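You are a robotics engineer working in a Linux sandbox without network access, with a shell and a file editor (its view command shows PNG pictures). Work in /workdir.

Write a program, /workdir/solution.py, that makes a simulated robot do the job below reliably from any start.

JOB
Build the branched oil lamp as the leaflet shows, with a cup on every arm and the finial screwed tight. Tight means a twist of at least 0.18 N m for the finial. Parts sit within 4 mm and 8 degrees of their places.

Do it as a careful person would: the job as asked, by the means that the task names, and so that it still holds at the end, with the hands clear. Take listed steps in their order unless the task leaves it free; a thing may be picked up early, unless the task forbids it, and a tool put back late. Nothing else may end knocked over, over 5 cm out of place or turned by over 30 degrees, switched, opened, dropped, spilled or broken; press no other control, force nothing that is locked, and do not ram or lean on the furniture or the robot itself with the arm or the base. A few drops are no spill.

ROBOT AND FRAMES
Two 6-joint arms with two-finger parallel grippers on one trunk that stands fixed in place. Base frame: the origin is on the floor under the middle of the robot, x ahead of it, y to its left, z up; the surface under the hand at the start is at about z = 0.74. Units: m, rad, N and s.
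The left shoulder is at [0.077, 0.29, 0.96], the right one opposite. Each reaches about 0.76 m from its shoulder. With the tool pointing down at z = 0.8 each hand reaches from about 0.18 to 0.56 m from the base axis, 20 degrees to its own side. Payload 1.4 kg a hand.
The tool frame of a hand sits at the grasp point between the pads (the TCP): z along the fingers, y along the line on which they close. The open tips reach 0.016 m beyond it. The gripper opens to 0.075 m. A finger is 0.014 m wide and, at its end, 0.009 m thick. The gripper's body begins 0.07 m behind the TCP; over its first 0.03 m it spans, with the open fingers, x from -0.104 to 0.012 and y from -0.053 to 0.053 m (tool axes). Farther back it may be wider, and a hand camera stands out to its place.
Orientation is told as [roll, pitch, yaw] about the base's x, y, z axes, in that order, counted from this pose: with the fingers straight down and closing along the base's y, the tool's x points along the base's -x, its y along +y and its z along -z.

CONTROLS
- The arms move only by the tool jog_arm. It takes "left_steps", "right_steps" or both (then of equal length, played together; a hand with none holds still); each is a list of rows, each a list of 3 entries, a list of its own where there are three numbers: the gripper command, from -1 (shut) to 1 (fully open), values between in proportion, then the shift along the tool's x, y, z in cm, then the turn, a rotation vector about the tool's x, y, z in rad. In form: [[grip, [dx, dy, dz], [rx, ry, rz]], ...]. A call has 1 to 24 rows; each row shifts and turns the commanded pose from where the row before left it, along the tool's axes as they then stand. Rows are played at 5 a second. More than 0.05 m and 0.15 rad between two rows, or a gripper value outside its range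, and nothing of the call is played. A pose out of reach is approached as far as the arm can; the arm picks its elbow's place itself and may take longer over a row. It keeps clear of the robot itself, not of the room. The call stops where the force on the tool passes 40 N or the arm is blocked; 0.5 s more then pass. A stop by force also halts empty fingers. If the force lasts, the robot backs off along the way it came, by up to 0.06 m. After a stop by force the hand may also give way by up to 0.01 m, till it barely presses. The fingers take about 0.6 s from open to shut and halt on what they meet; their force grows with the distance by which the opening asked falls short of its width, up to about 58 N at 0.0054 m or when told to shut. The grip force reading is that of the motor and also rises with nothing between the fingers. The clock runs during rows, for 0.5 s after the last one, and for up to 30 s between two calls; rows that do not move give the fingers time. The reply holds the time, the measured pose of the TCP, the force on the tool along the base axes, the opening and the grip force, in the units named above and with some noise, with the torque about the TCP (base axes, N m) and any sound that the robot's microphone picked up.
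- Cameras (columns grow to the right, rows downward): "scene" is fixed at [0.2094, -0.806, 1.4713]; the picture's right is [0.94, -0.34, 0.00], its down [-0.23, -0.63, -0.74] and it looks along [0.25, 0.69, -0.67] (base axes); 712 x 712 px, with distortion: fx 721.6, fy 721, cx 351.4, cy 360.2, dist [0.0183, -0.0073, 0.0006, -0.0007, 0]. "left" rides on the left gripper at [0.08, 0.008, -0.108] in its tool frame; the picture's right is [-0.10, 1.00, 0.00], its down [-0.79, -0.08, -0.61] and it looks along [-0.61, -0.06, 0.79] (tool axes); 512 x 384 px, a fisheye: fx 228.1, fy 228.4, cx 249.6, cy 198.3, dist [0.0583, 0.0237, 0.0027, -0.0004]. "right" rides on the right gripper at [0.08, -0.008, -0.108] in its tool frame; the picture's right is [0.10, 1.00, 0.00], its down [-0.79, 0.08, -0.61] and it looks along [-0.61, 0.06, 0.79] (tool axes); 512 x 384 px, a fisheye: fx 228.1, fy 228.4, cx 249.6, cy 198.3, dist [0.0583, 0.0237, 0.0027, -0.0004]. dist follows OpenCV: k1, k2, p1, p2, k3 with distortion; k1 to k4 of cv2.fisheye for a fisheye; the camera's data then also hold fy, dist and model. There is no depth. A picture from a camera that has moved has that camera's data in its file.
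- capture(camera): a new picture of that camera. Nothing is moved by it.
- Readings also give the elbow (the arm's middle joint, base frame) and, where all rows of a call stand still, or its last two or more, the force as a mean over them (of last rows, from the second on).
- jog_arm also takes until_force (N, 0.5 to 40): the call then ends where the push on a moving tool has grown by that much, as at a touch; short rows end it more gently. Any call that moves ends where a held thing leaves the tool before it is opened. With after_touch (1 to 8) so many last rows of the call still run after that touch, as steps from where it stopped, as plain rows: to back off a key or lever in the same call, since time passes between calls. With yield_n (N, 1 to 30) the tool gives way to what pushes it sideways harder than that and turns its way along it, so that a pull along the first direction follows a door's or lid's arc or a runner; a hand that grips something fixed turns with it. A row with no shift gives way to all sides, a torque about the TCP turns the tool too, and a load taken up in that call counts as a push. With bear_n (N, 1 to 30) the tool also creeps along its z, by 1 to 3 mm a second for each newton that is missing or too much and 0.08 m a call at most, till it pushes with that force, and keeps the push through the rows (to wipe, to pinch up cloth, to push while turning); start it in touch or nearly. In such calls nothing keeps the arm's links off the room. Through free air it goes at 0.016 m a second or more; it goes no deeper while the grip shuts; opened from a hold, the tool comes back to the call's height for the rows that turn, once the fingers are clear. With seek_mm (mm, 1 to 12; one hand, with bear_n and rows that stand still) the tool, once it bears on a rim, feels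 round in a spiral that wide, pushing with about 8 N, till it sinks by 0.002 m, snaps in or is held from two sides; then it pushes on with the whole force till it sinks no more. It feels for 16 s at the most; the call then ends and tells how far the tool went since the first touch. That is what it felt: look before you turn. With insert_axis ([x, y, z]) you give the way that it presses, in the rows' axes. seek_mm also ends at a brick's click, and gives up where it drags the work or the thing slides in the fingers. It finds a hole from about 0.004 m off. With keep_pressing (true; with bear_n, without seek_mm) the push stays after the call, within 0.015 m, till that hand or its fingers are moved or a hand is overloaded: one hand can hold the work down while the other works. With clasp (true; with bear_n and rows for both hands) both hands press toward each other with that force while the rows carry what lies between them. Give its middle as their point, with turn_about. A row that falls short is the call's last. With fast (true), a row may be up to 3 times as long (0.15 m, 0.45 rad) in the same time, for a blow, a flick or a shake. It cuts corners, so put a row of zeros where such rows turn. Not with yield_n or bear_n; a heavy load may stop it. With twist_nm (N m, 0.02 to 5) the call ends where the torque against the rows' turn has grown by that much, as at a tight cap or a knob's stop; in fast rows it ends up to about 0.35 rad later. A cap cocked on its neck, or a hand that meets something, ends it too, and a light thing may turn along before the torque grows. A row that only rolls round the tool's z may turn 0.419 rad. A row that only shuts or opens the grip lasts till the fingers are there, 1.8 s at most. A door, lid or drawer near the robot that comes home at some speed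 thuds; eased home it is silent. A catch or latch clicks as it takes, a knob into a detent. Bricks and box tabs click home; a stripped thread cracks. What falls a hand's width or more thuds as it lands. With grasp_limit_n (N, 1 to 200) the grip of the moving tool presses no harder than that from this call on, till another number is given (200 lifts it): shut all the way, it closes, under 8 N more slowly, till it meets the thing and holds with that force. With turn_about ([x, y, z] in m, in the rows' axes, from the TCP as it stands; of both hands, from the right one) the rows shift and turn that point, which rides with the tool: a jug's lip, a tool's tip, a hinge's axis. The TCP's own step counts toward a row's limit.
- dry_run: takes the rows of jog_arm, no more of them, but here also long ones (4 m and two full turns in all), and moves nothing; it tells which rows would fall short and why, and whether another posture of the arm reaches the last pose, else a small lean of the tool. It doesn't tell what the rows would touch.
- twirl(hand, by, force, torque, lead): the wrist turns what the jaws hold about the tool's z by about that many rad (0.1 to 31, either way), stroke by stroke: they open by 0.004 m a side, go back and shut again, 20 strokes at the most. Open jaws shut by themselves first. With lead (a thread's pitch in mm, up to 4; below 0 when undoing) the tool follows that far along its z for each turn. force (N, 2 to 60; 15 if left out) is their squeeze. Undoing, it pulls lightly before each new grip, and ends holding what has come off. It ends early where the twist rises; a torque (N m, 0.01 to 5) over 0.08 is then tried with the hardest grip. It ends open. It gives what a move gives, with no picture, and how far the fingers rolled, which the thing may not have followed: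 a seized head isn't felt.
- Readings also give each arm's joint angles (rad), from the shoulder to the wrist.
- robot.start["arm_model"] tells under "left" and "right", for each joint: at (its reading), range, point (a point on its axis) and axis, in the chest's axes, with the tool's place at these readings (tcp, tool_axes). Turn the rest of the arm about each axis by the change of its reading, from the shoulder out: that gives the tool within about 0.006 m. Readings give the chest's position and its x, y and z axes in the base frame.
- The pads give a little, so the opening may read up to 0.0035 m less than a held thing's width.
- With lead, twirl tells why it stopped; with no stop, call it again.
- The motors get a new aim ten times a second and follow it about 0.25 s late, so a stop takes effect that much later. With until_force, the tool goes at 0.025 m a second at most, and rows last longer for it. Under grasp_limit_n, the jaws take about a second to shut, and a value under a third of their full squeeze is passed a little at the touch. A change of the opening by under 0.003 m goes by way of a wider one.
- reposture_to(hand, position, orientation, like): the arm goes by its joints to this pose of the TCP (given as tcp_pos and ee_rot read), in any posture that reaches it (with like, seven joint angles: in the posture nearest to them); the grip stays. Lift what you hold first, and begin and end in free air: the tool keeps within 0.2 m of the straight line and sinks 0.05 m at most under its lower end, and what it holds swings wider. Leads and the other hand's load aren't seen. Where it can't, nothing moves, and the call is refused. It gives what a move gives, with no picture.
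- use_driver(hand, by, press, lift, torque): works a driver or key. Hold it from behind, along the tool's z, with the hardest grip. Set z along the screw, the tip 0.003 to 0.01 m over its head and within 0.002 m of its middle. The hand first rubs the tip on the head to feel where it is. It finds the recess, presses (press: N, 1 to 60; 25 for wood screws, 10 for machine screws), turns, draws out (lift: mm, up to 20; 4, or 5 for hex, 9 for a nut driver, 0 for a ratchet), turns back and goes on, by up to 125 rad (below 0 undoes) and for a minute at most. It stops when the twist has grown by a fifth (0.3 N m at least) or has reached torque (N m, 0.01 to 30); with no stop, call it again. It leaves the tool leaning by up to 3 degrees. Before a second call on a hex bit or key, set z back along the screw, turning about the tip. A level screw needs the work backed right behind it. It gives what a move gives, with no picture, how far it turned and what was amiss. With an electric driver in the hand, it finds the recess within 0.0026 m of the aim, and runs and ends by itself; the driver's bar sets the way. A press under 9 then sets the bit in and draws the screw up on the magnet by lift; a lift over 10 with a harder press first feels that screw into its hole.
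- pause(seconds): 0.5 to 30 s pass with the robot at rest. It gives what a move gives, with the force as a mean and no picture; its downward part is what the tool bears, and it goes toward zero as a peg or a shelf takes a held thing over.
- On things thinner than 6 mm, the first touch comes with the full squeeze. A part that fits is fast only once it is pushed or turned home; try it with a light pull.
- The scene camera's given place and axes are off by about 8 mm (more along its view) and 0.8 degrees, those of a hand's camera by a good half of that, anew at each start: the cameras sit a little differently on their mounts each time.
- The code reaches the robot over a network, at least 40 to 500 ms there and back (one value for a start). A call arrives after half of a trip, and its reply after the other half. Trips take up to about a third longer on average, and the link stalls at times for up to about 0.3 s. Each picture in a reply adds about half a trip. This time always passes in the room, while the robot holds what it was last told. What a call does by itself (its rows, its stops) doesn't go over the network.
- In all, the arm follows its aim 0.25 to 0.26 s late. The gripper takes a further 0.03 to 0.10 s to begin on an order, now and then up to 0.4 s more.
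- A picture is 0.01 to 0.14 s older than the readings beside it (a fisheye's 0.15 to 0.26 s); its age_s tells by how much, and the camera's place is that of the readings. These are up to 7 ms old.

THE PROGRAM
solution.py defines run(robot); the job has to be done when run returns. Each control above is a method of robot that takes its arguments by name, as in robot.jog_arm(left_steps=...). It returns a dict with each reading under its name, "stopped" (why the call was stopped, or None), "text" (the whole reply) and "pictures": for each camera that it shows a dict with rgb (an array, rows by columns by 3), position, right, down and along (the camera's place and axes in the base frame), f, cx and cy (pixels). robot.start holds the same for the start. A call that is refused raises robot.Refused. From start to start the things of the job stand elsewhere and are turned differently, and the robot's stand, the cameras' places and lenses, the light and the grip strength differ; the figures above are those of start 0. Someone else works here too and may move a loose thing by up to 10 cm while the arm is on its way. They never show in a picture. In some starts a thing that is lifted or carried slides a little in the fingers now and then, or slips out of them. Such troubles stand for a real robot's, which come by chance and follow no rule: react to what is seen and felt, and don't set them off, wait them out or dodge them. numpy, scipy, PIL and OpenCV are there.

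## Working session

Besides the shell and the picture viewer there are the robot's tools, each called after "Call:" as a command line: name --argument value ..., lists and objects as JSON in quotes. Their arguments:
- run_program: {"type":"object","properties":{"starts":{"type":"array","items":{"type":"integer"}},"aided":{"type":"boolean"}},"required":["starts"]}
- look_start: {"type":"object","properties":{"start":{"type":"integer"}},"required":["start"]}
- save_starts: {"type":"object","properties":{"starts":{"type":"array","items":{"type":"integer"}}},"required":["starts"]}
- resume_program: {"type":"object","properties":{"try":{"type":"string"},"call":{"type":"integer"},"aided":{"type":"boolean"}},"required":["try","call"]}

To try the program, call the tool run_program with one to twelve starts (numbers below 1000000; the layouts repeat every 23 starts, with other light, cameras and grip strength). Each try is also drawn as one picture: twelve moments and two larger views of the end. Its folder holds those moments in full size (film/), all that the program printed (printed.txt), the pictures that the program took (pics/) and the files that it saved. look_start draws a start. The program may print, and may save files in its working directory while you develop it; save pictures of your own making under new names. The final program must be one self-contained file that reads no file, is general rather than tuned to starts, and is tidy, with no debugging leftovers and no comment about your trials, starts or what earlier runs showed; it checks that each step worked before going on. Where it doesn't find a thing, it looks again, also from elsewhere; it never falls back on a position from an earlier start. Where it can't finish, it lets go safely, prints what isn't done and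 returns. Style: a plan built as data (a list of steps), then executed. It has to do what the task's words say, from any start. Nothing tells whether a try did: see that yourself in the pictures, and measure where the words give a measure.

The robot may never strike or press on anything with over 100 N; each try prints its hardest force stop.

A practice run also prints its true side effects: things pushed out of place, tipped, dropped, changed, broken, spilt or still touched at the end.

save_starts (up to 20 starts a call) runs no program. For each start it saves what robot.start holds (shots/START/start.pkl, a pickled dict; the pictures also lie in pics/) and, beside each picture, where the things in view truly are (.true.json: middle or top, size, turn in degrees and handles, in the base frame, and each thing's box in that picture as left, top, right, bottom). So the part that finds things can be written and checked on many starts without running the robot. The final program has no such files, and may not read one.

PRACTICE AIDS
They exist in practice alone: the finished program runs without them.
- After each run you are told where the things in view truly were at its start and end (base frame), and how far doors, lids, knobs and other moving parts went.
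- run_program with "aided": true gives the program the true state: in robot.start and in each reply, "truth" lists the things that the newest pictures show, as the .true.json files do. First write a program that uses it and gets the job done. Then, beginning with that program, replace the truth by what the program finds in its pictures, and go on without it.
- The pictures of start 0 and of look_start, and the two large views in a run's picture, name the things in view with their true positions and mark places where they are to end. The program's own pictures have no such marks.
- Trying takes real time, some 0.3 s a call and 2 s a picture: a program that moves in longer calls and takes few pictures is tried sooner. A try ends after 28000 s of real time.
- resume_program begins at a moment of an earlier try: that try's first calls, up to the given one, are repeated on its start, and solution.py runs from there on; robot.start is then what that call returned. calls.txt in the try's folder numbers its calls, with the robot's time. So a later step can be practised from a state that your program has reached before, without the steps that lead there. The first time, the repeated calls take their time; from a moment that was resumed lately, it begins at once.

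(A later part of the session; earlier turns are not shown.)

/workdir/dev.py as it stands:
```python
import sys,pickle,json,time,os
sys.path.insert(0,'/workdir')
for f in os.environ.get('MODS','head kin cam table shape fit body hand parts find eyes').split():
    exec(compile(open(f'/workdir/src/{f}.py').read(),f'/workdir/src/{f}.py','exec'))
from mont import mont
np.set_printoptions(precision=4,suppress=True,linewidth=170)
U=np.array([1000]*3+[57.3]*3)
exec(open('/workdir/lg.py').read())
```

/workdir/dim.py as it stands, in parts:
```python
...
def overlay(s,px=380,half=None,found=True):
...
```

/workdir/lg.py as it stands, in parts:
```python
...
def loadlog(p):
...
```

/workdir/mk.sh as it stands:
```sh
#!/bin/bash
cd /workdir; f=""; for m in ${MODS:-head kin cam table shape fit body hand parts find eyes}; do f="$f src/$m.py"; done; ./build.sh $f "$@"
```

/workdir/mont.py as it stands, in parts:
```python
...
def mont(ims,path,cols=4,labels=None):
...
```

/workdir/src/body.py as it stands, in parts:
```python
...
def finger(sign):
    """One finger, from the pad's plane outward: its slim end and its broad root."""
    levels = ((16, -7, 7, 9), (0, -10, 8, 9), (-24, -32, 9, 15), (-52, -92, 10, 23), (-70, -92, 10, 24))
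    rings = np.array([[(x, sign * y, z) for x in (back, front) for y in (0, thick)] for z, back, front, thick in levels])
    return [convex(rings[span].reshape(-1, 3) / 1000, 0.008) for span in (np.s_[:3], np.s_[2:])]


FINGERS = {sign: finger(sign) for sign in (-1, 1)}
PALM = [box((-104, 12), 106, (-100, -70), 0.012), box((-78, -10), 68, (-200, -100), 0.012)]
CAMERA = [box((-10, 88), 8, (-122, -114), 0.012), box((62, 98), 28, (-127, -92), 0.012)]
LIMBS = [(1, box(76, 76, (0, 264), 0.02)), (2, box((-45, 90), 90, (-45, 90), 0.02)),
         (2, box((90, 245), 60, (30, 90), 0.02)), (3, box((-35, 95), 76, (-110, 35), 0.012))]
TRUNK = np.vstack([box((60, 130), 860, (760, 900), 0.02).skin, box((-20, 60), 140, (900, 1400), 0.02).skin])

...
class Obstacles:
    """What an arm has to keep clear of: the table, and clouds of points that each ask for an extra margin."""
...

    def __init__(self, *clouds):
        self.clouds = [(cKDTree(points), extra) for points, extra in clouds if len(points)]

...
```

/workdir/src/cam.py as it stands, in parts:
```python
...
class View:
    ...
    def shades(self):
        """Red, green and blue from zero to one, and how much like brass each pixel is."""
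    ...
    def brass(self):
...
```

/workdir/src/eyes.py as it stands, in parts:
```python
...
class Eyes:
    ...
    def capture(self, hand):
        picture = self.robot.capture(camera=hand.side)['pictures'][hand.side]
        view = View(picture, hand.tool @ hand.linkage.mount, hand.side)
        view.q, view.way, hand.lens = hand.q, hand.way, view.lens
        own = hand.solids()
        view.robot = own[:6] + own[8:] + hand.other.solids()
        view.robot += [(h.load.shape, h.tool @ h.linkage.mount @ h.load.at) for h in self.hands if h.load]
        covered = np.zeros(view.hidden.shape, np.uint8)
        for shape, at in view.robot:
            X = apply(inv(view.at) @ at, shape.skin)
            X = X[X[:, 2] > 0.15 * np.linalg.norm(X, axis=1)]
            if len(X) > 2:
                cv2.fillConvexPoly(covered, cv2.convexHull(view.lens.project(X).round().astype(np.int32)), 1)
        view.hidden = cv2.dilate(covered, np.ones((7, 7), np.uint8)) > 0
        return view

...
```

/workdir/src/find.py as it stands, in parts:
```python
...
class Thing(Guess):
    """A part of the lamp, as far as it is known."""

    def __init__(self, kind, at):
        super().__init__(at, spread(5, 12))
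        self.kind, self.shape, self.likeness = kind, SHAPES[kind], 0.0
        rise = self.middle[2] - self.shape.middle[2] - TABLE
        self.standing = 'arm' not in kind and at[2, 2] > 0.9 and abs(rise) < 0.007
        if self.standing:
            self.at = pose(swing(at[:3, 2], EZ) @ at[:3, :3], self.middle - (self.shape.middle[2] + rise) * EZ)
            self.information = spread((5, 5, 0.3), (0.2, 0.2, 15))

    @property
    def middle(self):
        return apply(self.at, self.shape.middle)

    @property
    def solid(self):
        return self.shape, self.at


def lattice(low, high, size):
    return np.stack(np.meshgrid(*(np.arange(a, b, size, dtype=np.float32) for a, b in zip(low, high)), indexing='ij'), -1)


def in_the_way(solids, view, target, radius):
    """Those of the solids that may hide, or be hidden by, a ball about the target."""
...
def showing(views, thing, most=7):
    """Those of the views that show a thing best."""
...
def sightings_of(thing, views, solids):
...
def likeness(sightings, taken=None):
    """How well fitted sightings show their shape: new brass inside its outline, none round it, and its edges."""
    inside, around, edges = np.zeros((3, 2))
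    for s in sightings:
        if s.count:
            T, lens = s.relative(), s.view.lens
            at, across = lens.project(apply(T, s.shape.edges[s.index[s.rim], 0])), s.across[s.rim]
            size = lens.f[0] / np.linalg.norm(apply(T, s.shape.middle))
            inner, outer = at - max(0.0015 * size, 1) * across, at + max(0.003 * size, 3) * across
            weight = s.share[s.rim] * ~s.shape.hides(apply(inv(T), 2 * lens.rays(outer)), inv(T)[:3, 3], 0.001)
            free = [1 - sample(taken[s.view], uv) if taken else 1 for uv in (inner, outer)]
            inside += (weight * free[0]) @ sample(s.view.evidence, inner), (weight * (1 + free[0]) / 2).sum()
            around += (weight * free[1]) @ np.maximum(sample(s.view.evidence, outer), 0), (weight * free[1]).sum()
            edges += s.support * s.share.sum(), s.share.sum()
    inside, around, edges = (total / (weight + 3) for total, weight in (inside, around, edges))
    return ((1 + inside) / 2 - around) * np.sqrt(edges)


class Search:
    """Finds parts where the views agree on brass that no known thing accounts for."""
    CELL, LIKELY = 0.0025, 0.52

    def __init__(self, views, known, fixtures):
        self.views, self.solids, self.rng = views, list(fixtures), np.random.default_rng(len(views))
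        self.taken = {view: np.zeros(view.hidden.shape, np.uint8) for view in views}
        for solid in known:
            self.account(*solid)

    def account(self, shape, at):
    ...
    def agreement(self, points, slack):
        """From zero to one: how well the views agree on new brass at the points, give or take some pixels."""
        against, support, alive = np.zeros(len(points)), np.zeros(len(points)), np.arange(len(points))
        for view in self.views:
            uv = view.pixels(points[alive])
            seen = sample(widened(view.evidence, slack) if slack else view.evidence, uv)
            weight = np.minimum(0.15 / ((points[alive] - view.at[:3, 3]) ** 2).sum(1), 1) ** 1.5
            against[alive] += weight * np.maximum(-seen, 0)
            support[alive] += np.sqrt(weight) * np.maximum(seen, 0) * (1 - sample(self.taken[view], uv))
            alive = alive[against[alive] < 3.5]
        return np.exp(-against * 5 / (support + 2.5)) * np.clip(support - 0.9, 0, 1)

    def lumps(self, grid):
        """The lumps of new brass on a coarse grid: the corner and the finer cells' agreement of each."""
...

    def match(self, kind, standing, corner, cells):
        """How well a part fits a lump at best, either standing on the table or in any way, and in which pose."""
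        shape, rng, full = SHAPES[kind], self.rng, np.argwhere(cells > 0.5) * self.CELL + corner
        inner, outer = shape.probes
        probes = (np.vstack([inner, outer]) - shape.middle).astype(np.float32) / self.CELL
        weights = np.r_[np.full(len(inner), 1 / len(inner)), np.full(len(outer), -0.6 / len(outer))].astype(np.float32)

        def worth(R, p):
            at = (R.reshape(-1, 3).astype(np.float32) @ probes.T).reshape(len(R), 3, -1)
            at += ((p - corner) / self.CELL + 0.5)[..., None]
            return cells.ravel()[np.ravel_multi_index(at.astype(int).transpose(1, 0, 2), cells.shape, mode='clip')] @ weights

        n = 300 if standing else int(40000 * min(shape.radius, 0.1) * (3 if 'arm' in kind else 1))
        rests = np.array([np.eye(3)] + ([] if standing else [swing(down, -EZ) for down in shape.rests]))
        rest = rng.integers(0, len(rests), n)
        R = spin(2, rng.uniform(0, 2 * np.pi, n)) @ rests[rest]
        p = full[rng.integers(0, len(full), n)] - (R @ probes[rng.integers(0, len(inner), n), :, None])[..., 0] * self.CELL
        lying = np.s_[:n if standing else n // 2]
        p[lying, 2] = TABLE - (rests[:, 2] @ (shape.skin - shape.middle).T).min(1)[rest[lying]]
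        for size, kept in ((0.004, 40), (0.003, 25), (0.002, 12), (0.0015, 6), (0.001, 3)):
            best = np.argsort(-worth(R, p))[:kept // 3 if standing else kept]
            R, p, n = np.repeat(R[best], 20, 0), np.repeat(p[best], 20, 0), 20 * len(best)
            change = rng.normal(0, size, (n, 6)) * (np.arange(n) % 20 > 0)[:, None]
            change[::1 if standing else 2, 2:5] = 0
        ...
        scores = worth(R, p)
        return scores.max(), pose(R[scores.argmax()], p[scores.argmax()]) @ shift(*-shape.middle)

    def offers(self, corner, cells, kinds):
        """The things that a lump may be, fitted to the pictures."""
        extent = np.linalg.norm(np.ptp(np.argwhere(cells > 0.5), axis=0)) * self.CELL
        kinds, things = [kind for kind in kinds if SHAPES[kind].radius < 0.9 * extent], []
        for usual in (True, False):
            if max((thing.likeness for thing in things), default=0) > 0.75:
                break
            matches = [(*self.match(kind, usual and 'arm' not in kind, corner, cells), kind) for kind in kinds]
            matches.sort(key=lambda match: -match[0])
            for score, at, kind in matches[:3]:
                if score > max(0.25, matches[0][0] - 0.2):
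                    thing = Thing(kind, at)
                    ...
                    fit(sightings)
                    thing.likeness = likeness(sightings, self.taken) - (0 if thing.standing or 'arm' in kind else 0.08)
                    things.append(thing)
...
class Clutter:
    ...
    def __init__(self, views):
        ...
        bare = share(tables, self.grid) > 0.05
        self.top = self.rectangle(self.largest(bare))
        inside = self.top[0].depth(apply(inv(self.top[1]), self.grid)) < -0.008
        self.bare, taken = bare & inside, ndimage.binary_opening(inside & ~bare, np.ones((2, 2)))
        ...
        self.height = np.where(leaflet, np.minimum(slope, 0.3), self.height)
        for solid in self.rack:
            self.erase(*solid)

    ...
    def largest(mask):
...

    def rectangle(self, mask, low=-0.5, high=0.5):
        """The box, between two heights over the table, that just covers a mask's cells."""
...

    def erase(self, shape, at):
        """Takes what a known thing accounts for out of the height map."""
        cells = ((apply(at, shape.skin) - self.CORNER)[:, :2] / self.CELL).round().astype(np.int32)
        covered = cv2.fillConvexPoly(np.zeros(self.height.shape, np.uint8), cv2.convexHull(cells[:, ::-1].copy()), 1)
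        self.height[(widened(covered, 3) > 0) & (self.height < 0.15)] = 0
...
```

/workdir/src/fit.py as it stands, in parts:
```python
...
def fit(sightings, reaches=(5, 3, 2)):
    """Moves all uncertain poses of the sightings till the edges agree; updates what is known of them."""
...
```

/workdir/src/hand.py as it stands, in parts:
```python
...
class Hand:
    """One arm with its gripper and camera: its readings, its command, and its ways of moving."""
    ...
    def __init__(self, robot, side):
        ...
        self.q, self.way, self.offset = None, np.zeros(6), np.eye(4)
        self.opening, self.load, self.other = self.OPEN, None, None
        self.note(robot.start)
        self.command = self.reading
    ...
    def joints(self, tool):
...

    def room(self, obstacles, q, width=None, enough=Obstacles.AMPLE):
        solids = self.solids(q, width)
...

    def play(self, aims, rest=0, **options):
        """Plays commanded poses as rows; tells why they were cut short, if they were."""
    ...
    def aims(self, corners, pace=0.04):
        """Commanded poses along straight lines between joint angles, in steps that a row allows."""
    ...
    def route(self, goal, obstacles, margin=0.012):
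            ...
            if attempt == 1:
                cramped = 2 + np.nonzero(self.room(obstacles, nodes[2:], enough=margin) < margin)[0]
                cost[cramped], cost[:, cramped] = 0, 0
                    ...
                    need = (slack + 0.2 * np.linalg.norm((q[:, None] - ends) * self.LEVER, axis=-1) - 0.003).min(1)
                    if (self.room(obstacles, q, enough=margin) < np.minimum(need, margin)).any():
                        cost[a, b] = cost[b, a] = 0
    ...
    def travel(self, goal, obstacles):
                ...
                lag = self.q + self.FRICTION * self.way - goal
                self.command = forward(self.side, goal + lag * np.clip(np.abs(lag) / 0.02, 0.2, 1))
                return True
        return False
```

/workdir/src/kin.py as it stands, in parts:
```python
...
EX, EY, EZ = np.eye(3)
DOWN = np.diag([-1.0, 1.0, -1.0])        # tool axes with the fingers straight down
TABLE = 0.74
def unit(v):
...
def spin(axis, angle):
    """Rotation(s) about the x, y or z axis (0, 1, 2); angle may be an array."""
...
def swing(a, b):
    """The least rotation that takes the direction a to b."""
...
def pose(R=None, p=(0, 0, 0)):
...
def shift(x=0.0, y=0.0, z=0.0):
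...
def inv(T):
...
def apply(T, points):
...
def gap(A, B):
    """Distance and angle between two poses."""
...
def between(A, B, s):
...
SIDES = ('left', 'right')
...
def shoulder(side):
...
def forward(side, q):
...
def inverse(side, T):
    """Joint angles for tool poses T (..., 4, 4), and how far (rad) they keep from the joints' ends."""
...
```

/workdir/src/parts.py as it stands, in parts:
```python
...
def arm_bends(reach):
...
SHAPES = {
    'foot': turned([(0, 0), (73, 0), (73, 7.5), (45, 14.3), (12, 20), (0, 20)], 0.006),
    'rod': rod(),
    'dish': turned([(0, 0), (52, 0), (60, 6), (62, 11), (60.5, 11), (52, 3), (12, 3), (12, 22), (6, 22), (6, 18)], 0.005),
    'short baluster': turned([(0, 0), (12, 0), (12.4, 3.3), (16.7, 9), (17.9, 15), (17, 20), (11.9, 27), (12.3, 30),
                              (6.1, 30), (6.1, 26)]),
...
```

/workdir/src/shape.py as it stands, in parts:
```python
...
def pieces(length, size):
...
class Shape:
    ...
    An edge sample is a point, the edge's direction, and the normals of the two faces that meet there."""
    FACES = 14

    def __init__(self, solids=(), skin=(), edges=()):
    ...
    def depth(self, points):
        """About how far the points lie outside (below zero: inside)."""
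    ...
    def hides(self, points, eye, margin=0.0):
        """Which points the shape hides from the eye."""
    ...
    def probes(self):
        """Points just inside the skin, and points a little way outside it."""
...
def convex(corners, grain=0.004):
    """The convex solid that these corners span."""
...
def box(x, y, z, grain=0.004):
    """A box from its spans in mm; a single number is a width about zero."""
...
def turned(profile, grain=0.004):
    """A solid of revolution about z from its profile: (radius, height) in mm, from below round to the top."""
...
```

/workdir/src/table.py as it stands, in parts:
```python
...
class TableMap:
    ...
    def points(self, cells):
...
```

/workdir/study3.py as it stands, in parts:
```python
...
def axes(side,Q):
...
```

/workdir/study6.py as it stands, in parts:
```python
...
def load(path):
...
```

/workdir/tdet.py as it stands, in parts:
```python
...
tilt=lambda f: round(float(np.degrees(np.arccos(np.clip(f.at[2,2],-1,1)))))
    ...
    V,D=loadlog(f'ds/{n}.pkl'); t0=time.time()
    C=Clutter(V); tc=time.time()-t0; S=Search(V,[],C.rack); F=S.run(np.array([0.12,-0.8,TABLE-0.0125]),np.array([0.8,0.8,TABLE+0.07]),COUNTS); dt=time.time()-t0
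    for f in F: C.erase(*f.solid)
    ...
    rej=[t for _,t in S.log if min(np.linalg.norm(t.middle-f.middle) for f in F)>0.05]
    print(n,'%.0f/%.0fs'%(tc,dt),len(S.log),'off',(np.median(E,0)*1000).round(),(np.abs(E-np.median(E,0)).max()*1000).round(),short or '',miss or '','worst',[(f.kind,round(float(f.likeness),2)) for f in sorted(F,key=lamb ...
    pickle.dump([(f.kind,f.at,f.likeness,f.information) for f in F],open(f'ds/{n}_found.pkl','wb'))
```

View /workdir/v/m.png

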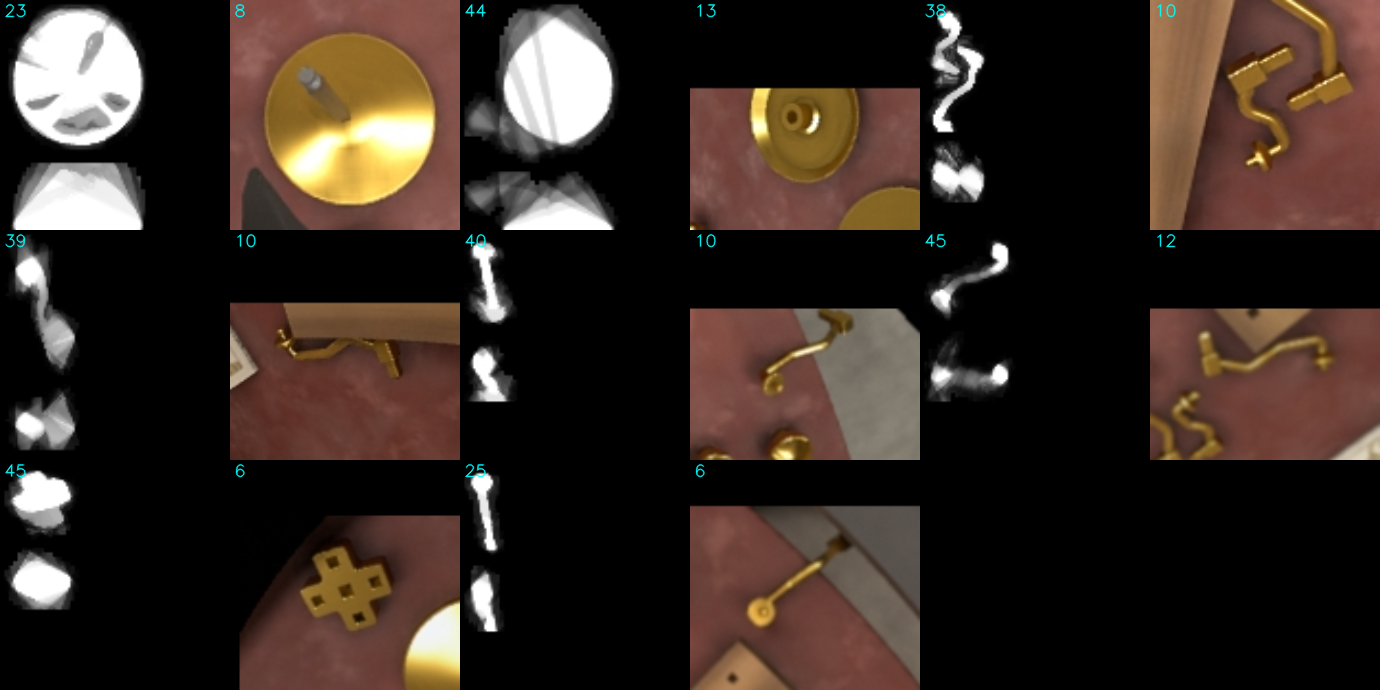

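```bash
cd /workdir; python3 - <<'EOF'
s=open('src/find.py').read()
s=s.replace('''        self.views, self.solids, self.rng = views, list(fixtures), np.random.default_rng(len(views))
''','''        self.views, self.fixtures, self.solids = views, fixtures, list(fixtures)
        self.rng = np.random.default_rng(len(views))
''')
s=s.replace('''            against[alive] += weight * np.maximum(-seen, 0)
''','''            for shape, at in self.fixtures:
                back, close = inv(at), np.nonzero(np.linalg.norm(points[alive] - at[:3, 3], axis=1) < shape.radius + 0.04)[0]
                local = apply(back, points[alive[close]])
                weight[close[shape.hides(local, apply(back, view.at[:3, 3])) & (shape.depth(local) > 0)]] = 0
            against[alive] += weight * np.maximum(-seen, 0)
''')
s=s.replace('''        return scores.max(), pose(R[scores.argmax()], p[scores.argmax()]) @ shift(*-shape.middle)
''','''        at = pose(R[scores.argmax()], p[scores.argmax()]) @ shift(*-shape.middle)
        covered = cKDTree(apply(at, shape.skin)[:, :2]).query(full[::1 + len(full) // 300, :2])[0] < 0.005
        return scores.max() + 0.5 * covered.mean(), at
''')
s=s.replace("if score > max(0.25, matches[0][0] - 0.2):","if score > max(0.45, matches[0][0] - 0.22):")
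s=s.replace("        kinds, things = [kind for kind in kinds if SHAPES[kind].radius < 0.9 * extent], []","        kinds, things = [kind for kind in kinds if SHAPES[kind].radius < 0.9 * extent], []")
s=s.replace("inner, outer = at - max(0.0015 * size, 1) * across,","inner, outer = at - max(max(0.002, 0.05 * s.shape.radius * (s.shape.radius > 0.06)) * size, 1) * across,") if 0 else s.replace("at - max(0.0015 * size, 1) * across","at - max(0.0022 * size, 1.2) * across")
open('src/find.py','w').write(s)
s=open('tdet.py').read()
s=s.replace("TABLE-0.0125","TABLE-0.0275").replace(">0.025:",">0.045:")
s=s.replace("'off',(np.median(E,0)*1000).round(),(np.abs(E-np.median(E,0)).max()*1000).round(),","")
open('tdet.py','w').write(s)
EOF
export OMP_NUM_THREADS=1; (python3 tdet.py 36 38 39 40 23 24 25 > v/a.txt 2>&1 &  python3 tdet.py 41 44 45 29 30 32 34 > v/b.txt 2>&1; wait); cat v/a.txt v/b.txt | cut -c1-500 | tr -d "'"
```

```text
36 7/29s 77 {short arm: 1} [(short arm, [0.298, 0.388], 25, [(short arm, 0.35, 11), (short arm, 0.27, 7)])] worst [(long arm, 0.59), (finial, 0.63)] stray [(short baluster, 0.49, [0.79, 0.07])]
38 6/29s 77   worst [(dish, 0.7), (finial, 0.72)] stray [(short baluster, 0.42, [0.69, 0.08])]
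39 5/28s 68   worst [(dish, 0.63), (foot, 0.67)] stray [(short baluster, 0.57, [0.76, -0.1])]
40 6/29s 82 {long arm: 1} [(long arm, [0.248, 0.062], 21, [(long arm, 0.21, 177), (short arm, 0.29, 164)])] worst [(dish, 0.53), (foot, 0.59)] stray [(short baluster, 0.45, [0.74, -0.09])]
23 4/26s 77   worst [(foot, 0.7), (dish, 0.74)] stray [(short baluster, 0.48, [0.76, -0.02])]
24 4/26s 80   worst [(short arm, 0.61), (long arm, 0.65)] stray [(cup, 0.39, [0.71, -0.01])]
25 4/28s 75 {long arm: 1} [(long arm, [0.203, 0.229], 21, [(short arm, 0.37, 178), (long arm, 0.24, 14), (long arm, 0.26, 15)])] worst [(dish, 0.67), (long arm, 0.71)] stray [(short baluster, 0.38, [0.69, 0.03])]
41 7/31s 87   worst [(long arm, 0.67), (short arm, 0.69)] stray [(short baluster, 0.55, [0.75, 0.14])]
44 6/32s 77   worst [(dish, 0.71), (foot, 0.74)] stray [(short baluster, 0.55, [0.77, 0.11])]
45 6/32s 92 {long arm: 1, cup: 1} [(long arm, [0.36, 0.24], 2, [(long arm, 0.51, 7), (long arm, 0.48, 7), (short arm, 0.25, 159)]), (cup, [0.198, 0.028], 0, [(cup, 0.52, 0), (bowl, 0.23, 0), (short baluster, 0.37, 0)])] worst [(long arm, 0.54), (long arm, 0.61)] stray [(cup, 0.52, [0.21, 0.04])]
29 4/25s 76  [(tilt, dish, [0.69, -0.317], 0, 179), (tilt, dish, 179)] worst [(foot, 0.63), (finial, 0.67)] stray [(short baluster, 0.44, [0.73, -0.01])]
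30 4/24s 69   worst [(dish, 0.64), (long arm, 0.69)] stray [(short baluster, 0.47, [0.73, -0.06])]
32 4/30s 97   worst [(foot, 0.54), (cross hub, 0.58)] stray [(short baluster, 0.33, [0.74, -0.15])]
34 5/27s 79  [(tilt, dish, [0.672, -0.244], 0, 179), (tilt, dish, 179)] worst [(foot, 0.59), (short arm, 0.68)] stray [(short baluster, 0.36, [0.77, 0.07])]
```

```bash
cd /workdir; cat > t1.py <<'EOF'
exec(open('tdet.py').read().split("if __name__")[0]); exec(open('dim.py').read().split("exec(open('crops.py').read())")[1])
ims=[];lab=[]
for n,c,kind in ((36,(0.298, 0.392),'short arm'),(40,(0.255,0.07),'long arm'),(25,(0.203,0.225),'long arm'),(45,(0.375,0.25),'long arm')):
    V,D=loadlog(f'ds/{n}.pkl'); c=np.r_[c,TABLE]; rack=[(box(*(1000*s[:2]),(0,20),0.01),a) for s,a in pickle.load(open(f'ds/{n}_clutter.pkl','rb'))[2]]; S=Search(V,[],rack)
    L=list(S.lumps(lattice(c-(0.1,0.1,0.0275),c+(0.1,0.1,0.07),0.005)))
    corner,cells=min(L,key=lambda l:np.linalg.norm((np.argwhere(l[1]>.5)*S.CELL+l[0]-c)[:,:2],axis=1).min())
    R=[]
    for k in range(8):
        sc,at=S.match(kind,False,corner,cells); th=Thing(kind,at); t0=tilt(th); G=sightings_of(th,showing(V,th),rack); fit(G); R.append((round(float(likeness(G)),2),round(float(sc),2),t0,tilt(th),k,G))
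    R.sort(reverse=True); print(n,[r[:4] for r in R])
    for s in R[0][-1][:6]: ims.append(overlay(s,230)); lab.append('%.2f %.2f'%(likeness([s]),np.linalg.norm(s.view.at[:3,3]-c)))
    while len(ims)%6: ims.append(ims[-1]*0); lab.append('')
mont(ims,'v/m.png',6,lab)
EOF
python3 t1.py | tr -d "'"
```

```text
36 [(0.65, 1.39, 19, 26), (0.6, 1.28, 13, 23), (0.23, 1.24, 176, 172), (0.23, 1.2, 164, 168), (0.22, 1.22, 167, 169), (0.12, 1.11, 93, 91), (0.12, 1.07, 76, 79), (0.11, 1.09, 85, 88)]
40 [(0.2, 1.06, 170, 173), (0.2, 1.04, 174, 177), (0.2, 1.02, 174, 178), (0.2, 1.0, 15, 14), (0.2, 0.99, 14, 12), (0.2, 0.97, 16, 14), (0.19, 1.04, 173, 175), (0.19, 0.95, 21, 14)]
25 [(0.35, 1.22, 172, 172), (0.31, 1.17, 177, 178), (0.31, 1.14, 180, 178), (0.27, 1.17, 17, 15), (0.26, 1.18, 18, 16), (0.26, 1.17, 26, 19), (0.26, 1.17, 15, 15), (0.25, 1.16, 18, 17)]
45 [(0.53, 1.08, 8, 5), (0.53, 1.08, 4, 3), (0.53, 1.07, 3, 5), (0.53, 1.07, 2, 4), (0.52, 1.08, 7, 4), (0.52, 1.08, 3, 3), (0.48, 1.08, 4, 3), (0.32, 1.08, 171, 175)]
```

View /workdir/v/m.png

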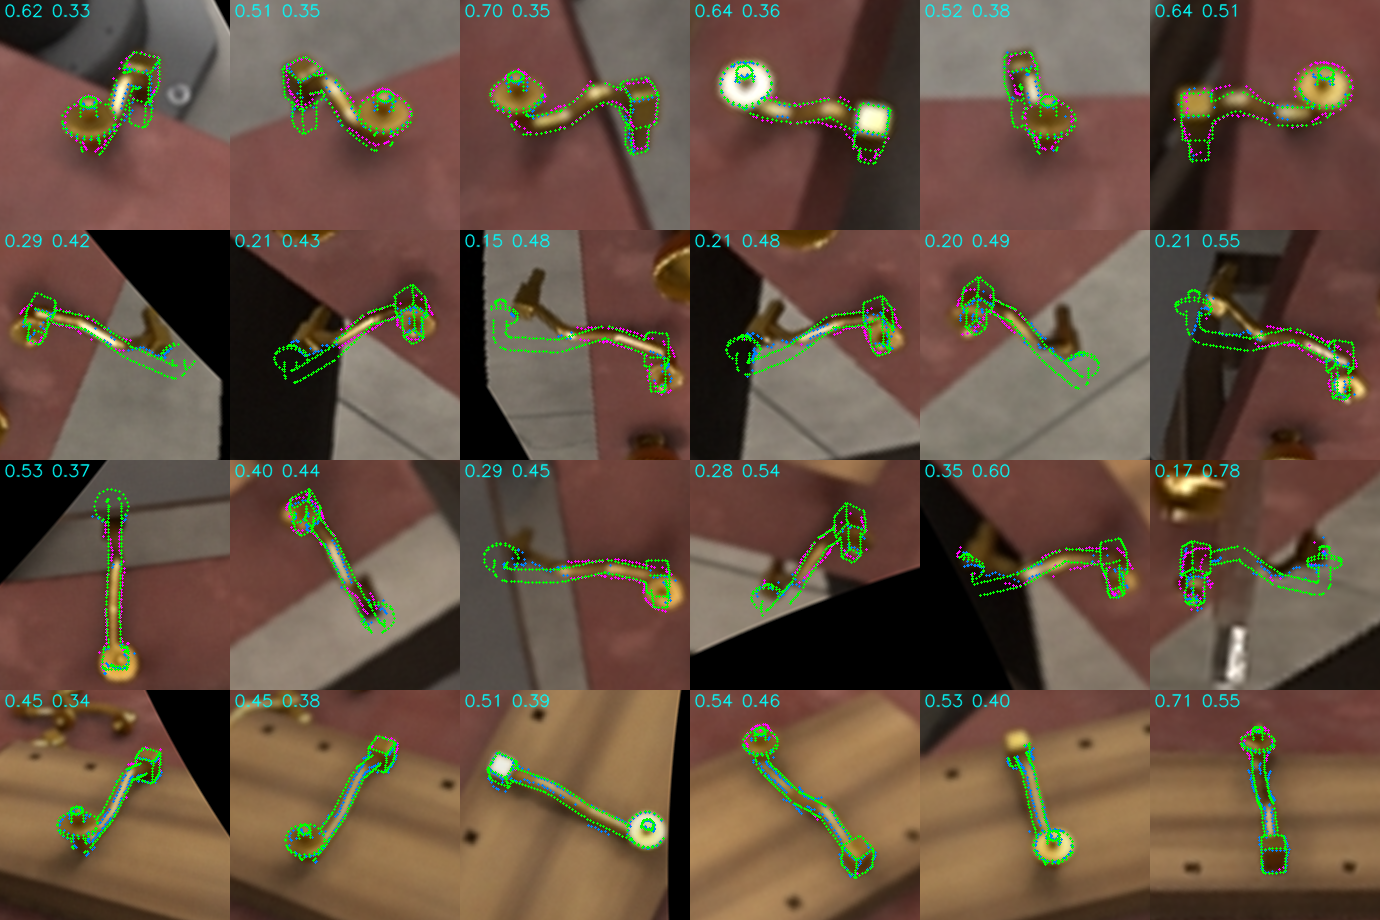

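```bash
cd /workdir; python3 - <<'EOF'
s=open('src/find.py').read()
s=s.replace('''    def match(self, kind, standing, corner, cells):
        """How well a part fits a lump at best, either standing on the table or in any way, and in which pose."""''','''    def match(self, kind, posture, corner, cells):
        """How well a part in some posture fits a lump at best, and in which pose."""''')
a=s.index("        n = 300 if standing"); b=s.index("        for size, kept in")
s=s[:a]+'''        standing = posture == 'usual' and 'arm' not in kind
        downs = [-EZ] if standing or posture == 'leaning' else shape.rests[:2 if posture == 'usual' else None]
        n = 300 if standing else int(30000 * shape.radius * min(len(downs) + 1, 5))
        rests, rest = np.array([swing(down, -EZ) for down in downs]), rng.integers(0, len(downs), n)
        lying = np.arange(n) < {'usual': n, 'leaning': 0, 'tumbled': n // 2}[posture]
        lean = Rotation.from_rotvec(rng.normal(0, 0.25, (n, 3)) * ~lying[:, None]).as_matrix()
        R = lean @ spin(2, rng.uniform(0, 2 * np.pi, n)) @ rests[rest]
        p = full[rng.integers(0, len(full), n)] - (R @ probes[rng.integers(0, len(inner), n), :, None])[..., 0] * self.CELL
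        p[lying, 2] = TABLE - (rests[:, 2] @ (shape.skin - shape.middle).T).min(1)[rest[lying]]
'''+s[b:]
s=s.replace("        for usual in (True, False):","        for posture in ('usual', 'leaning', 'tumbled'):").replace("> 0.75:","> 0.64:")
s=s.replace("self.match(kind, usual and 'arm' not in kind, corner, cells)","self.match(kind, posture, corner, cells)").replace("else 0.08)","else 0.12)")
s=s.replace("CELL, LIKELY = 0.0025, 0.52","CELL, LIKELY = 0.0025, 0.43")
s=s.replace('''    def __init__(self, views, known, fixtures):
        self.views, self.fixtures, self.solids = views, fixtures, list(fixtures)''','''    def __init__(self, views, known, clutter):
        self.views, self.clutter, self.solids = views, clutter, clutter.rack + [clutter.top]''')
s=s.replace('''            for shape, at in self.fixtures:
                back, close = inv(at), np.nonzero(np.linalg.norm(points[alive] - at[:3, 3], axis=1) < shape.radius + 0.04)[0]
                local = apply(back, points[alive[close]])
                weight[close[shape.hides(local, apply(back, view.at[:3, 3])) & (shape.depth(local) > 0)]] = 0
''','''            for shape, back, shaded in shades:
                close = np.nonzero(shaded[alive] & (seen < 0))[0]
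                weight[close[shape.hides(apply(back, points[alive[close]]), apply(back, view.at[:3, 3]))]] = 0
''')
s=s.replace('''        against, support, alive = np.zeros(len(points)), np.zeros(len(points)), np.arange(len(points))
''','''        against, support, shades = np.zeros(len(points)), np.zeros(len(points)), []
        possible = self.clutter.possible(points)
        for shape, at in self.clutter.rack + [self.clutter.top]:
            depth = shape.depth(apply(inv(at), points))
            shades.append((shape, inv(at), (depth < 0.04) & (points[:, 2] < TABLE + shape.skin[:, 2].max())))
            possible &= depth > -0.002
        alive = np.nonzero(possible)[0]
''')
s=s.replace("self.top = self.rectangle(self.largest(bare))\n        inside = self.top[0].depth(apply(inv(self.top[1]), self.grid)) < -0.008","self.top = self.rectangle(self.largest(bare), -0.04, -0.001)\n        inside = self.top[0].depth(apply(inv(self.top[1]), self.grid - 0.02 * EZ)) < -0.008")
s=s.replace("def rectangle(self, mask, low=-0.5, high=0.5)","def rectangle(self, mask, low, high)")
s=s.replace("        for solid in self.rack:\n            self.erase","        self.leaflet = ndimage.binary_dilation(leaflet, np.ones((3, 21)))\n        for solid in self.rack:\n            self.erase")
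s=s.replace('''    def erase(self''','''    def cells(self, points):
        return np.clip(((points - self.CORNER)[..., :2] / self.CELL).round().astype(np.int32), 0, np.array(self.bare.shape) - 1)

    def possible(self, points):
        """Where a part can be: anywhere but in the leaflet, whose drawings look like brass."""
        return ~self.leaflet[tuple(self.cells(points).T)]

    def erase(self''')
s=s.replace("        cells = ((apply(at, shape.skin) - self.CORNER)[:, :2] / self.CELL).round().astype(np.int32)\n","        cells = self.cells(apply(at, shape.skin)).astype(np.int32)\n")
open('src/find.py','w').write(s)
s=open('tdet.py').read()
s=s.replace("Search(V,[],C.rack)","Search(V,[],C)").replace("TABLE-0.0275","TABLE-0.0325")
open('tdet.py','w').write(s)
EOF
export OMP_NUM_THREADS=1; (python3 tdet.py 35 36 37 38 39 40 23 24 25 26 28 > v/a.txt 2>&1 &  python3 tdet.py 41 42 43 44 45 50 29 30 31 32 33 34 > v/b.txt 2>&1; wait); cat v/a.txt v/b.txt | cut -c1-400 | tr -d "'"
```

```text
35 9/37s 77   worst [(foot, 0.61), (long arm, 0.65)] stray [(short baluster, 0.22, [0.68, 0.12])]
36 6/32s 105 {short arm: 1} [(short arm, [0.298, 0.388], 25, [(short arm, 0.07, 64), (finial, 0.13, 0), (cup, 0.07, 0)])] worst [(long arm, 0.57), (long arm, 0.62)] stray [(finial, 0.26, [0.77, 0.16])]
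37 5/27s 84   worst [(dish, 0.64), (foot, 0.66)] stray [(short baluster, 0.23, [0.71, 0.06])]
38 5/25s 77   worst [(foot, 0.64), (dish, 0.66)] stray [(short arm, 0.19, [0.69, 0.17])]
39 6/35s 103   worst [(dish, 0.62), (foot, 0.67)] stray [(short arm, 0.18, [0.74, 0.02])]
40 6/31s 82   worst [(dish, 0.54), (foot, 0.54)] stray [(cup, 0.16, [0.8, 0.45])]
23 4/22s 72   worst [(foot, 0.67), (long arm, 0.74)] stray [(cup, 0.26, [0.75, 0.07])]
24 4/23s 74   worst [(long arm, 0.61), (foot, 0.65)] stray [(short arm, 0.13, [0.7, -0.01])]
25 4/22s 65   worst [(long arm, 0.59), (foot, 0.62)] stray [(cup, 0.18, [0.77, 0.47])]
26 4/22s 67   worst [(long arm, 0.62), (long arm, 0.68)] stray [(short arm, 0.12, [0.76, 0.1])]
28 4/20s 56   worst [(dish, 0.62), (foot, 0.67)] stray [(long arm, 0.11, [0.75, 0.26])]
41 8/36s 80   worst [(long arm, 0.64), (dish, 0.68)] stray [(cup, 0.12, [0.72, 0.23])]
42 6/24s 65   worst [(foot, 0.54), (long arm, 0.66)] stray [(tall baluster, 0.07, [0.8, 0.44])]
43 5/26s 97   worst [(dish, 0.68), (short arm, 0.7)] stray [(finial, 0.21, [0.74, 0.26])]
44 5/29s 93   worst [(foot, 0.65), (dish, 0.68)] stray [(short arm, 0.32, [0.56, 0.19])]
45 6/35s 97   worst [(cup, 0.5), (long arm, 0.52)] stray [(straight hub, 0.17, [0.42, -0.13])]
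50 6/32s 101  [(tilt, long arm, [0.454, 0.409], 2, 17)] worst [(long arm, 0.6), (long arm, 0.74)] stray [(bowl, 0.18, [0.76, 0.17])]
29 5/20s 49   worst [(foot, 0.44), (long arm, 0.67)] stray [(tall baluster, 0.13, [0.72, 0.08])]
30 4/20s 57   worst [(dish, 0.65), (foot, 0.68)] stray [(short arm, 0.15, [0.69, 0.04])]
31 4/22s 67   worst [(long arm, 0.6), (dish, 0.7)] stray [(short arm, 0.16, [0.63, 0.11])]
32 4/23s 82   worst [(foot, 0.61), (dish, 0.64)] stray [(short arm, 0.16, [0.71, -0.06])]
33 4/22s 76   worst [(foot, 0.64), (long arm, 0.69)] stray [(short arm, 0.17, [0.66, 0.18])]
34 4/21s 68   worst [(foot, 0.61), (dish, 0.66)] stray [(short arm, 0.16, [0.76, 0.16])]
```

```bash
cd /workdir
python3 - <<'EOF'
s=open('src/find.py').read()
s=s.replace("            possible &= depth > -0.002\n","            possible &= depth > -0.009\n")
open('src/find.py','w').write(s)

s=open('src/shape.py').read()
s=s.replace("    FACES = 14\n","    FACES, berth = 14, 0.0\n")
open('src/shape.py','w').write(s)

s=open('src/body.py').read()
s=s.replace('''    return [convex(rings[span].reshape(-1, 3) / 1000, 0.008) for span in (np.s_[:3], np.s_[2:])]
''','''    return [convex(rings[span].reshape(-1, 3) / 1000, 0.008) for span in (np.s_[:3], np.s_[2:])]


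def bulky(shape, berth):
    """The shape, marked as one that should keep further from things than a fingertip."""
    shape.berth = berth
    return shape
''')
s=s.replace('''PALM = [box((-104, 12), 106, (-100, -70), 0.012), box((-78, -10), 68, (-200, -100), 0.012)]
CAMERA = [box((-10, 88), 8, (-122, -114), 0.012), box((62, 98), 28, (-127, -92), 0.012)]
LIMBS = [(1, box(76, 76, (0, 264), 0.02)), (2, box((-45, 90), 90, (-45, 90), 0.02)),
         (2, box((90, 245), 60, (30, 90), 0.02)), (3, box((-35, 95), 76, (-110, 35), 0.012))]
''','''PALM = [bulky(box(*spans, 0.012), 0.002) for spans in (((-104, 12), 106, (-100, -70)), ((-78, -10), 68, (-200, -100)))]
CAMERA = [bulky(box(*spans, 0.012), 0.002) for spans in (((-10, 88), 8, (-122, -114)), ((62, 98), 28, (-127, -92)))]
LIMBS = [(link, bulky(box(*spans, 0.02), 0.008)) for link, spans in (
    (1, (76, 76, (0, 264))), (2, ((-45, 90), 90, (-45, 90))), (2, ((90, 245), 60, (30, 90))), (3, ((-35, 95), 76, (-110, 35))))]
''')
a=s.index("    def __init__(self, *clouds)")
s=s[:a]+'''    def __init__(self, *clouds, table=True):
        self.clouds = [(cKDTree(points), extra) for points, extra in clouds if len(points)]
        self.table = table

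    def __add__(self, other):
        both = Obstacles(table=self.table or other.table)
        both.clouds = self.clouds + other.clouds
        return both

    def room(self, solids, enough=AMPLE, least=-0.004):
        """The clearance, from the least that matters up to what is enough, for each of a stack of poses of solids."""
        room = np.full(len(solids[0][1]), enough)
        for shape, poses in solids:
            middles = poses[:, :3, :3] @ shape.middle + poses[:, :3, 3]
            if self.table and middles[:, 2].min() - shape.radius < TABLE + enough + shape.berth:
                room = np.minimum(room, (poses[:, 2, :3] @ shape.skin.T).min(1) + poses[:, 2, 3] - TABLE - shape.berth)
            for tree, extra in self.clouds:
                extra += shape.berth
                reach = shape.radius + enough + extra
                for k in np.nonzero((tree.query(middles, distance_upper_bound=reach)[0] < reach) & (room > least))[0]:
                    if len(shape.solids) == 1:
                        near = tree.data[tree.query_ball_point(middles[k], reach)]
                        free = shape.depth((near - poses[k, :3, 3]) @ poses[k, :3, :3]).min()
                    else:
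                        skin = apply(poses[k], shape.skin[::2])
                        free = tree.query(skin, distance_upper_bound=enough + extra + 0.002)[0].min() - 0.002
                    room[k] = min(room[k], free - extra)
        return room
'''
open('src/body.py','w').write(s)

s=open('src/hand.py').read()
a=s.index("    def room(self, obstacles"); b=s.index("    def play(")
s=s[:a]+'''    @property
    def grasp(self):
        """The pose of what the hand holds, in the tool's axes."""
        return self.linkage.mount @ self.load.at

    def bulk(self, q=None, width=None):
        """The solids of the arm and of what it holds."""
        solids = self.solids(q, width)
        return solids + ([(self.load.shape, solids[4][1] @ self.grasp)] if self.load else [])

    def room(self, obstacles, q, enough=Obstacles.AMPLE):
        return obstacles.room(self.bulk(q), enough)

'''+s[b:]
s=s.replace("        self.opening, self.load, self.other = self.OPEN, None, None\n","        self.opening, self.load, self.other, self.bias = self.OPEN, None, None, np.zeros(6)\n")
s=s.replace("                self.command = forward(self.side, goal + lag * np.clip(np.abs(lag) / 0.02, 0.2, 1))\n                return True\n        return False",
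'''                self.command = forward(self.side, goal + lag * np.clip(np.abs(lag) / 0.02, 0.2, 1))
                self.learn_bias()
                return True
        return False

    def learn_bias(self):
        """Notes by how much, friction apart, the joints rest off their command in free air."""
        self.bias = inverse(self.side, self.command)[0] - self.q - self.FRICTION * self.way

    def glide(self, tool, pace=0.015, rest=1, **options):
        """Moves the tool straight to a true pose, making up for the joints' friction."""
        start, q, way, corners = self.tool, self.q, self.way, []
        distance, angle = gap(start, tool)
        n = max(pieces(distance, pace), pieces(angle, 0.1))
        for s in np.arange(1, n + 1) / n:
            goal, room = self.joints(between(start, tool, s))
            if room < -0.25:
                return 'out of reach'
            q, way = goal, np.clip(way + (goal - q) / 0.002, -1, 1)
            corners.append(goal + self.bias + self.FRICTION * way)
        return self.play(self.aims(corners), rest, **options)

    def settle(self, tool, within=0.0007, tries=4, pace=0.015):
        """Glides through free air to a pose, and corrects till the readings agree; tells what stopped it, if anything."""
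        for _ in range(tries):
            stop = self.glide(tool, pace)
            if stop:
                return stop
            self.learn_bias()
            distance, angle = gap(self.tool, tool)
            if distance < within and angle < 12 * within:
                break
        return None

    def grip(self, opening, **options):
        self.opening = min(opening, self.OPEN)
        return self.play([], rest=2, **options)''')
s=s.replace("                    if (self.room(obstacles, q, enough=margin) <","                    if (self.room(obstacles, q, margin) <").replace("self.room(obstacles, nodes[2:], enough=margin)","self.room(obstacles, nodes[2:], margin)")
open('src/hand.py','w').write(s)

s=open('src/eyes.py').read()
s=s.replace('''        view.robot = own[:6] + own[8:] + hand.other.solids()
        view.robot += [(h.load.shape, h.tool @ h.linkage.mount @ h.load.at) for h in self.hands if h.load]
        covered = np.zeros(view.hidden.shape, np.uint8)
        for shape, at in view.robot:
''','''        view.robot = own[:6] + own[8:] + hand.other.solids()
        covered = np.zeros(view.hidden.shape, np.uint8)
        for shape, at in view.robot:
''')
open('src/eyes.py','w').write(s)
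EOF
cat > src/grasp.py <<'EOF'


# ---------------------------------------------------------------- ways to hold the parts

def pinch(centre, axis, width, about=None, firm=True):
    """A line (mm) along which the fingers can close on a part, and an axis about which that line may be turned.

    A firm pinch holds the part well enough to mount it."""
    return np.array(centre) / 1000, unit(axis), width / 1000, about, firm


def arm_pinches(reach):
    pinches, bends = [pinch((0, 0, 8), EY, 11.2)] * 4, np.insert(arm_bends(reach), 1, 0, 1)
    for a, b in zip(bends[:3], bends[1:]):
        for s in (0.35, 0.5, 0.65):
            pinches.append(pinch(a + s * (b - a), EY, 6.9, unit(b - a), False))
    return pinches + [pinch((reach - 2, 0, 17.8), EZ, 28.3, firm=False), pinch((0, 0, -0.3), EZ, 30.8, firm=False)] * 2


PINCHES = {
    'rod': [pinch((0, 0, z), axis, 8) for z in (165, 175, 185) for axis in (EX, EY)],
    'dish': [pinch((0, 0, 16), EY, 24, EZ)],
    'short baluster': [pinch((0, 0, 15), EY, 35.8, EZ), pinch((0, 0, 15), EZ, 30, firm=False)],
    'tall baluster': [pinch((0, 0, 30), EY, 26.8, EZ)] * 2 + [pinch((0, 0, 30), EZ, 60, firm=False)],
    'cross hub': [pinch((0, 0, 10), axis, 58.2) for axis in (EX, EY)] * 2
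    + [pinch(21 * side, EZ, 18, firm=False) for side in (EX, EY, -EX, -EY)],
    'straight hub': [pinch((0, 0, 10), EY, 22.2), pinch((0, 0, 10), EX, 58.2)] * 2
    + [pinch((x, 0, 9), EY, 22.2, firm=False) for x in (-19, 19)],
    'long arm': arm_pinches(85),
    'short arm': arm_pinches(48.6),
    'cup': [pinch((0, 0, 24), EY, 40.6, EZ)] * 3 + [pinch((0, 0, 1), EY, 19, EZ, False)],
    'bowl': [pinch((0, 0, 33), EY, 53, EZ)] * 3 + [pinch((0, 0, 2), EY, 24.6, EZ, False)],
    'finial': [pinch((0, 0, 7), EY, 27.4, EZ)] * 3 + [pinch((0, 0, 24.2), EY, 22.2, EZ, False)],
}


class Grasps:
    """A stack of tool poses on a part, in the part's axes: with their widths, depths and firmness."""

    def __init__(self, tools, width, depth, firm):
        self.tools, self.width, self.depth, self.firm = tools, width, depth, firm

    def __len__(self):
        return len(self.width)

    def __getitem__(self, index):
        return Grasps(self.tools[index], self.width[index], self.depth[index], self.firm[index])

    @classmethod
    def drawn(cls, kind, rng, each=1500):
        columns = []
        for centre, axis, width, about, firm in PINCHES[kind]:
            y = np.outer(rng.choice((-1, 1), each), axis)
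            if about is not None:
                y = Rotation.from_rotvec(np.outer(rng.uniform(0, 2 * np.pi, each), about)).apply(y)
            z = unit(np.cross(y, rng.normal(size=(each, 3))))
            depth = rng.uniform(0, 0.0125, each)
            tools = pose(np.stack([np.cross(y, z), y, z], -1), centre - depth[:, None] * z)
            columns.append((tools, np.full(each, width), depth, np.full(each, firm)))
        return cls(*map(np.concatenate, zip(*columns)))


def drawn_back(tool, distance):
    return tool @ shift(z=-distance)


def strain(hand, tools):
    """How awkward it is for the hand to stand at these poses; infinite where it can't."""
    q, room = hand.joints(tools)
    return np.where(room > 0.1, 0.05 / np.maximum(room - 0.05, 0.05) + 0.15 * np.abs(q[..., 4] - np.pi / 2), np.inf)


def clearance(hand, obstacles, tools, width, load=None, enough=0.008):
    """The least room that an arm has at some tool poses, with a load (shape, pose in the tool's axes) if given."""
    solids = hand.solids(hand.joints(np.array(tools))[0], width)
    if load:
        solids.append((load[0], solids[4][1] @ load[1]))
    return obstacles.room(solids, enough, 0.0).min()


def best_of(costs, check, patience=400, wanted=5):
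    """Goes through candidates, the cheapest first, till some pass a check; gives the best one's cost and findings."""
    passed = []
    for k in np.argsort(costs)[:patience]:
        if not np.isfinite(costs[k]) or len(passed) >= wanted:
            break
        result = check(k)
        if result:
            passed.append((costs[k] + result[0], *result[1:]))
    return min(passed, key=lambda entry: entry[0], default=None)
EOF
sed -i 's/parts find eyes/parts find eyes grasp/' mk.sh dev.py
cat > t1.py <<'EOF'
exec(open('dev.py').read())
# where can the lamp go?  free spots and distances to the shoulders
for n in list(range(35,46))+[23,24,25,26,50,28,29,30,31,32,33,34]:
    F=pickle.load(open(f'ds/{n}_found.pkl','rb')); H,cloud,rack=pickle.load(open(f'ds/{n}_clutter.pkl','rb'))
    foot=[f for f in F if f[0]=='foot'][0][1][:2,3]
    out=[]
    for gone in (('foot',),('foot','dish','short baluster','cross hub')):
        P=np.vstack([apply(f[1],SHAPES[f[0]].skin) for f in F if f[0] not in gone]+[cloud])[:,:2]; T=cKDTree(P)
        G=lattice((0.27,-0.45,0),(0.62,0.3,.001),0.005).reshape(-1,3)[:,:2]; G=G[T.query(G)[0]>0.073+0.008]
        dl,dr=[np.linalg.norm(G-shoulder(s)[:2],axis=1) for s in SIDES]
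        k=np.maximum(dl,dr).argmin(); ok=dr<0.46; j=np.where(ok,dl,9).argmin()
        out.append('both %s %.2f | right %s left %.2f'%(G[k].round(2),max(dl[k],dr[k]),G[j].round(2),dl[j]))
    print(n,foot.round(2),np.round([np.linalg.norm(foot-shoulder(s)[:2]) for s in SIDES],2),out[1])
h=Hand.__new__(Hand)
for z in (0.85,0.92,0.965,0.99,1.01):
    r=np.arange(0.1,0.7,0.005); q,room=inverse('left',pose(DOWN,np.c_[0.06+r,0.3+0*r,z+0*r])); q2,room2=inverse('left',pose(spin(2,np.pi/2)@DOWN,np.c_[0.06+r,0.3+0*r,z+0*r]))
    print(z,r[room>0.1][[0,-1]] if (room>.1).any() else None,r[room2>0.1][[0,-1]] if (room2>.1).any() else None)
EOF
python3 t1.py
```

```text
35 [ 0.37 -0.11] [0.52 0.36] both [ 0.32 -0.03] 0.42 | right [ 0.32 -0.03] left 0.42
36 [0.49 0.02] [0.51 0.53] both [ 0.27 -0.  ] 0.37 | right [0.27 0.02] left 0.35
37 [ 0.5  -0.09] [0.58 0.49] both [ 0.27 -0.02] 0.38 | right [ 0.27 -0.02] left 0.38
38 [0.57 0.03] [0.58 0.61] both [ 0.27 -0.15] 0.50 | right [ 0.27 -0.15] left 0.50
39 [ 0.47 -0.17] [0.62 0.43] both [0.27 0.12] 0.47 | right [ 0.42 -0.1 ] left 0.54
40 [ 0.45 -0.2 ] [0.63 0.4 ] both [ 0.38 -0.1 ] 0.51 | right [ 0.38 -0.1 ] left 0.51
41 [0.49 0.02] [0.51 0.53] both [ 0.27 -0.  ] 0.37 | right [0.27 0.08] left 0.30
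42 [ 0.56 -0.21] [0.71 0.51] both [ 0.52 -0.14] 0.63 | right [ 0.51 -0.21] left 0.68
43 [0.48 0.08] [0.47 0.57] both [ 0.27 -0.  ] 0.37 | right [0.27 0.05] left 0.33
44 [ 0.47 -0.09] [0.57 0.46] both [ 0.27 -0.  ] 0.37 | right [0.27 0.1 ] left 0.29
45 [ 0.36 -0.13] [0.52 0.34] both [ 0.28 -0.05] 0.41 | right [ 0.28 -0.05] left 0.41
23 [ 0.49 -0.04] [0.55 0.5 ] both [ 0.27 -0.  ] 0.37 | right [0.27 0.02] left 0.35
24 [ 0.44 -0.14] [0.58 0.41] both [ 0.27 -0.13] 0.47 | right [ 0.27 -0.13] left 0.47
25 [ 0.36 -0.11] [0.51 0.36] both [ 0.27 -0.05] 0.41 | right [ 0.27 -0.05] left 0.41
26 [ 0.39 -0.13] [0.54 0.37] both [ 0.27 -0.  ] 0.37 | right [0.27 0.1 ] left 0.29
50 [0.53 0.03] [0.55 0.58] both [ 0.27 -0.  ] 0.37 | right [0.27 0.03] left 0.34
28 [ 0.54 -0.01] [0.57 0.57] both [0.27 0.11] 0.47 | right [ 0.27 -0.12] left 0.47
29 [ 0.44 -0.13] [0.57 0.41] both [ 0.27 -0.07] 0.43 | right [ 0.27 -0.07] left 0.43
30 [ 0.33 -0.12] [0.5  0.33] both [ 0.27 -0.01] 0.37 | right [ 0.27 -0.01] left 0.37
31 [ 0.33 -0.16] [0.53 0.3 ] both [ 0.27 -0.13] 0.47 | right [ 0.27 -0.13] left 0.47
32 [ 0.34 -0.19] [0.57 0.3 ] both [ 0.27 -0.12] 0.47 | right [ 0.27 -0.12] left 0.47
33 [ 0.38 -0.13] [0.54 0.36] both [ 0.27 -0.09] 0.44 | right [ 0.27 -0.09] left 0.44
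34 [ 0.39 -0.14] [0.55 0.37] both [ 0.27 -0.  ] 0.37 | right [0.27 0.  ] left 0.36
0.85 [0.1  0.46] [0.1   0.505]
0.92 [0.1   0.425] [0.1   0.465]
0.965 [0.1  0.37] [0.12  0.415]
0.99 [0.13  0.325] [0.165 0.365]
1.01 None None
```

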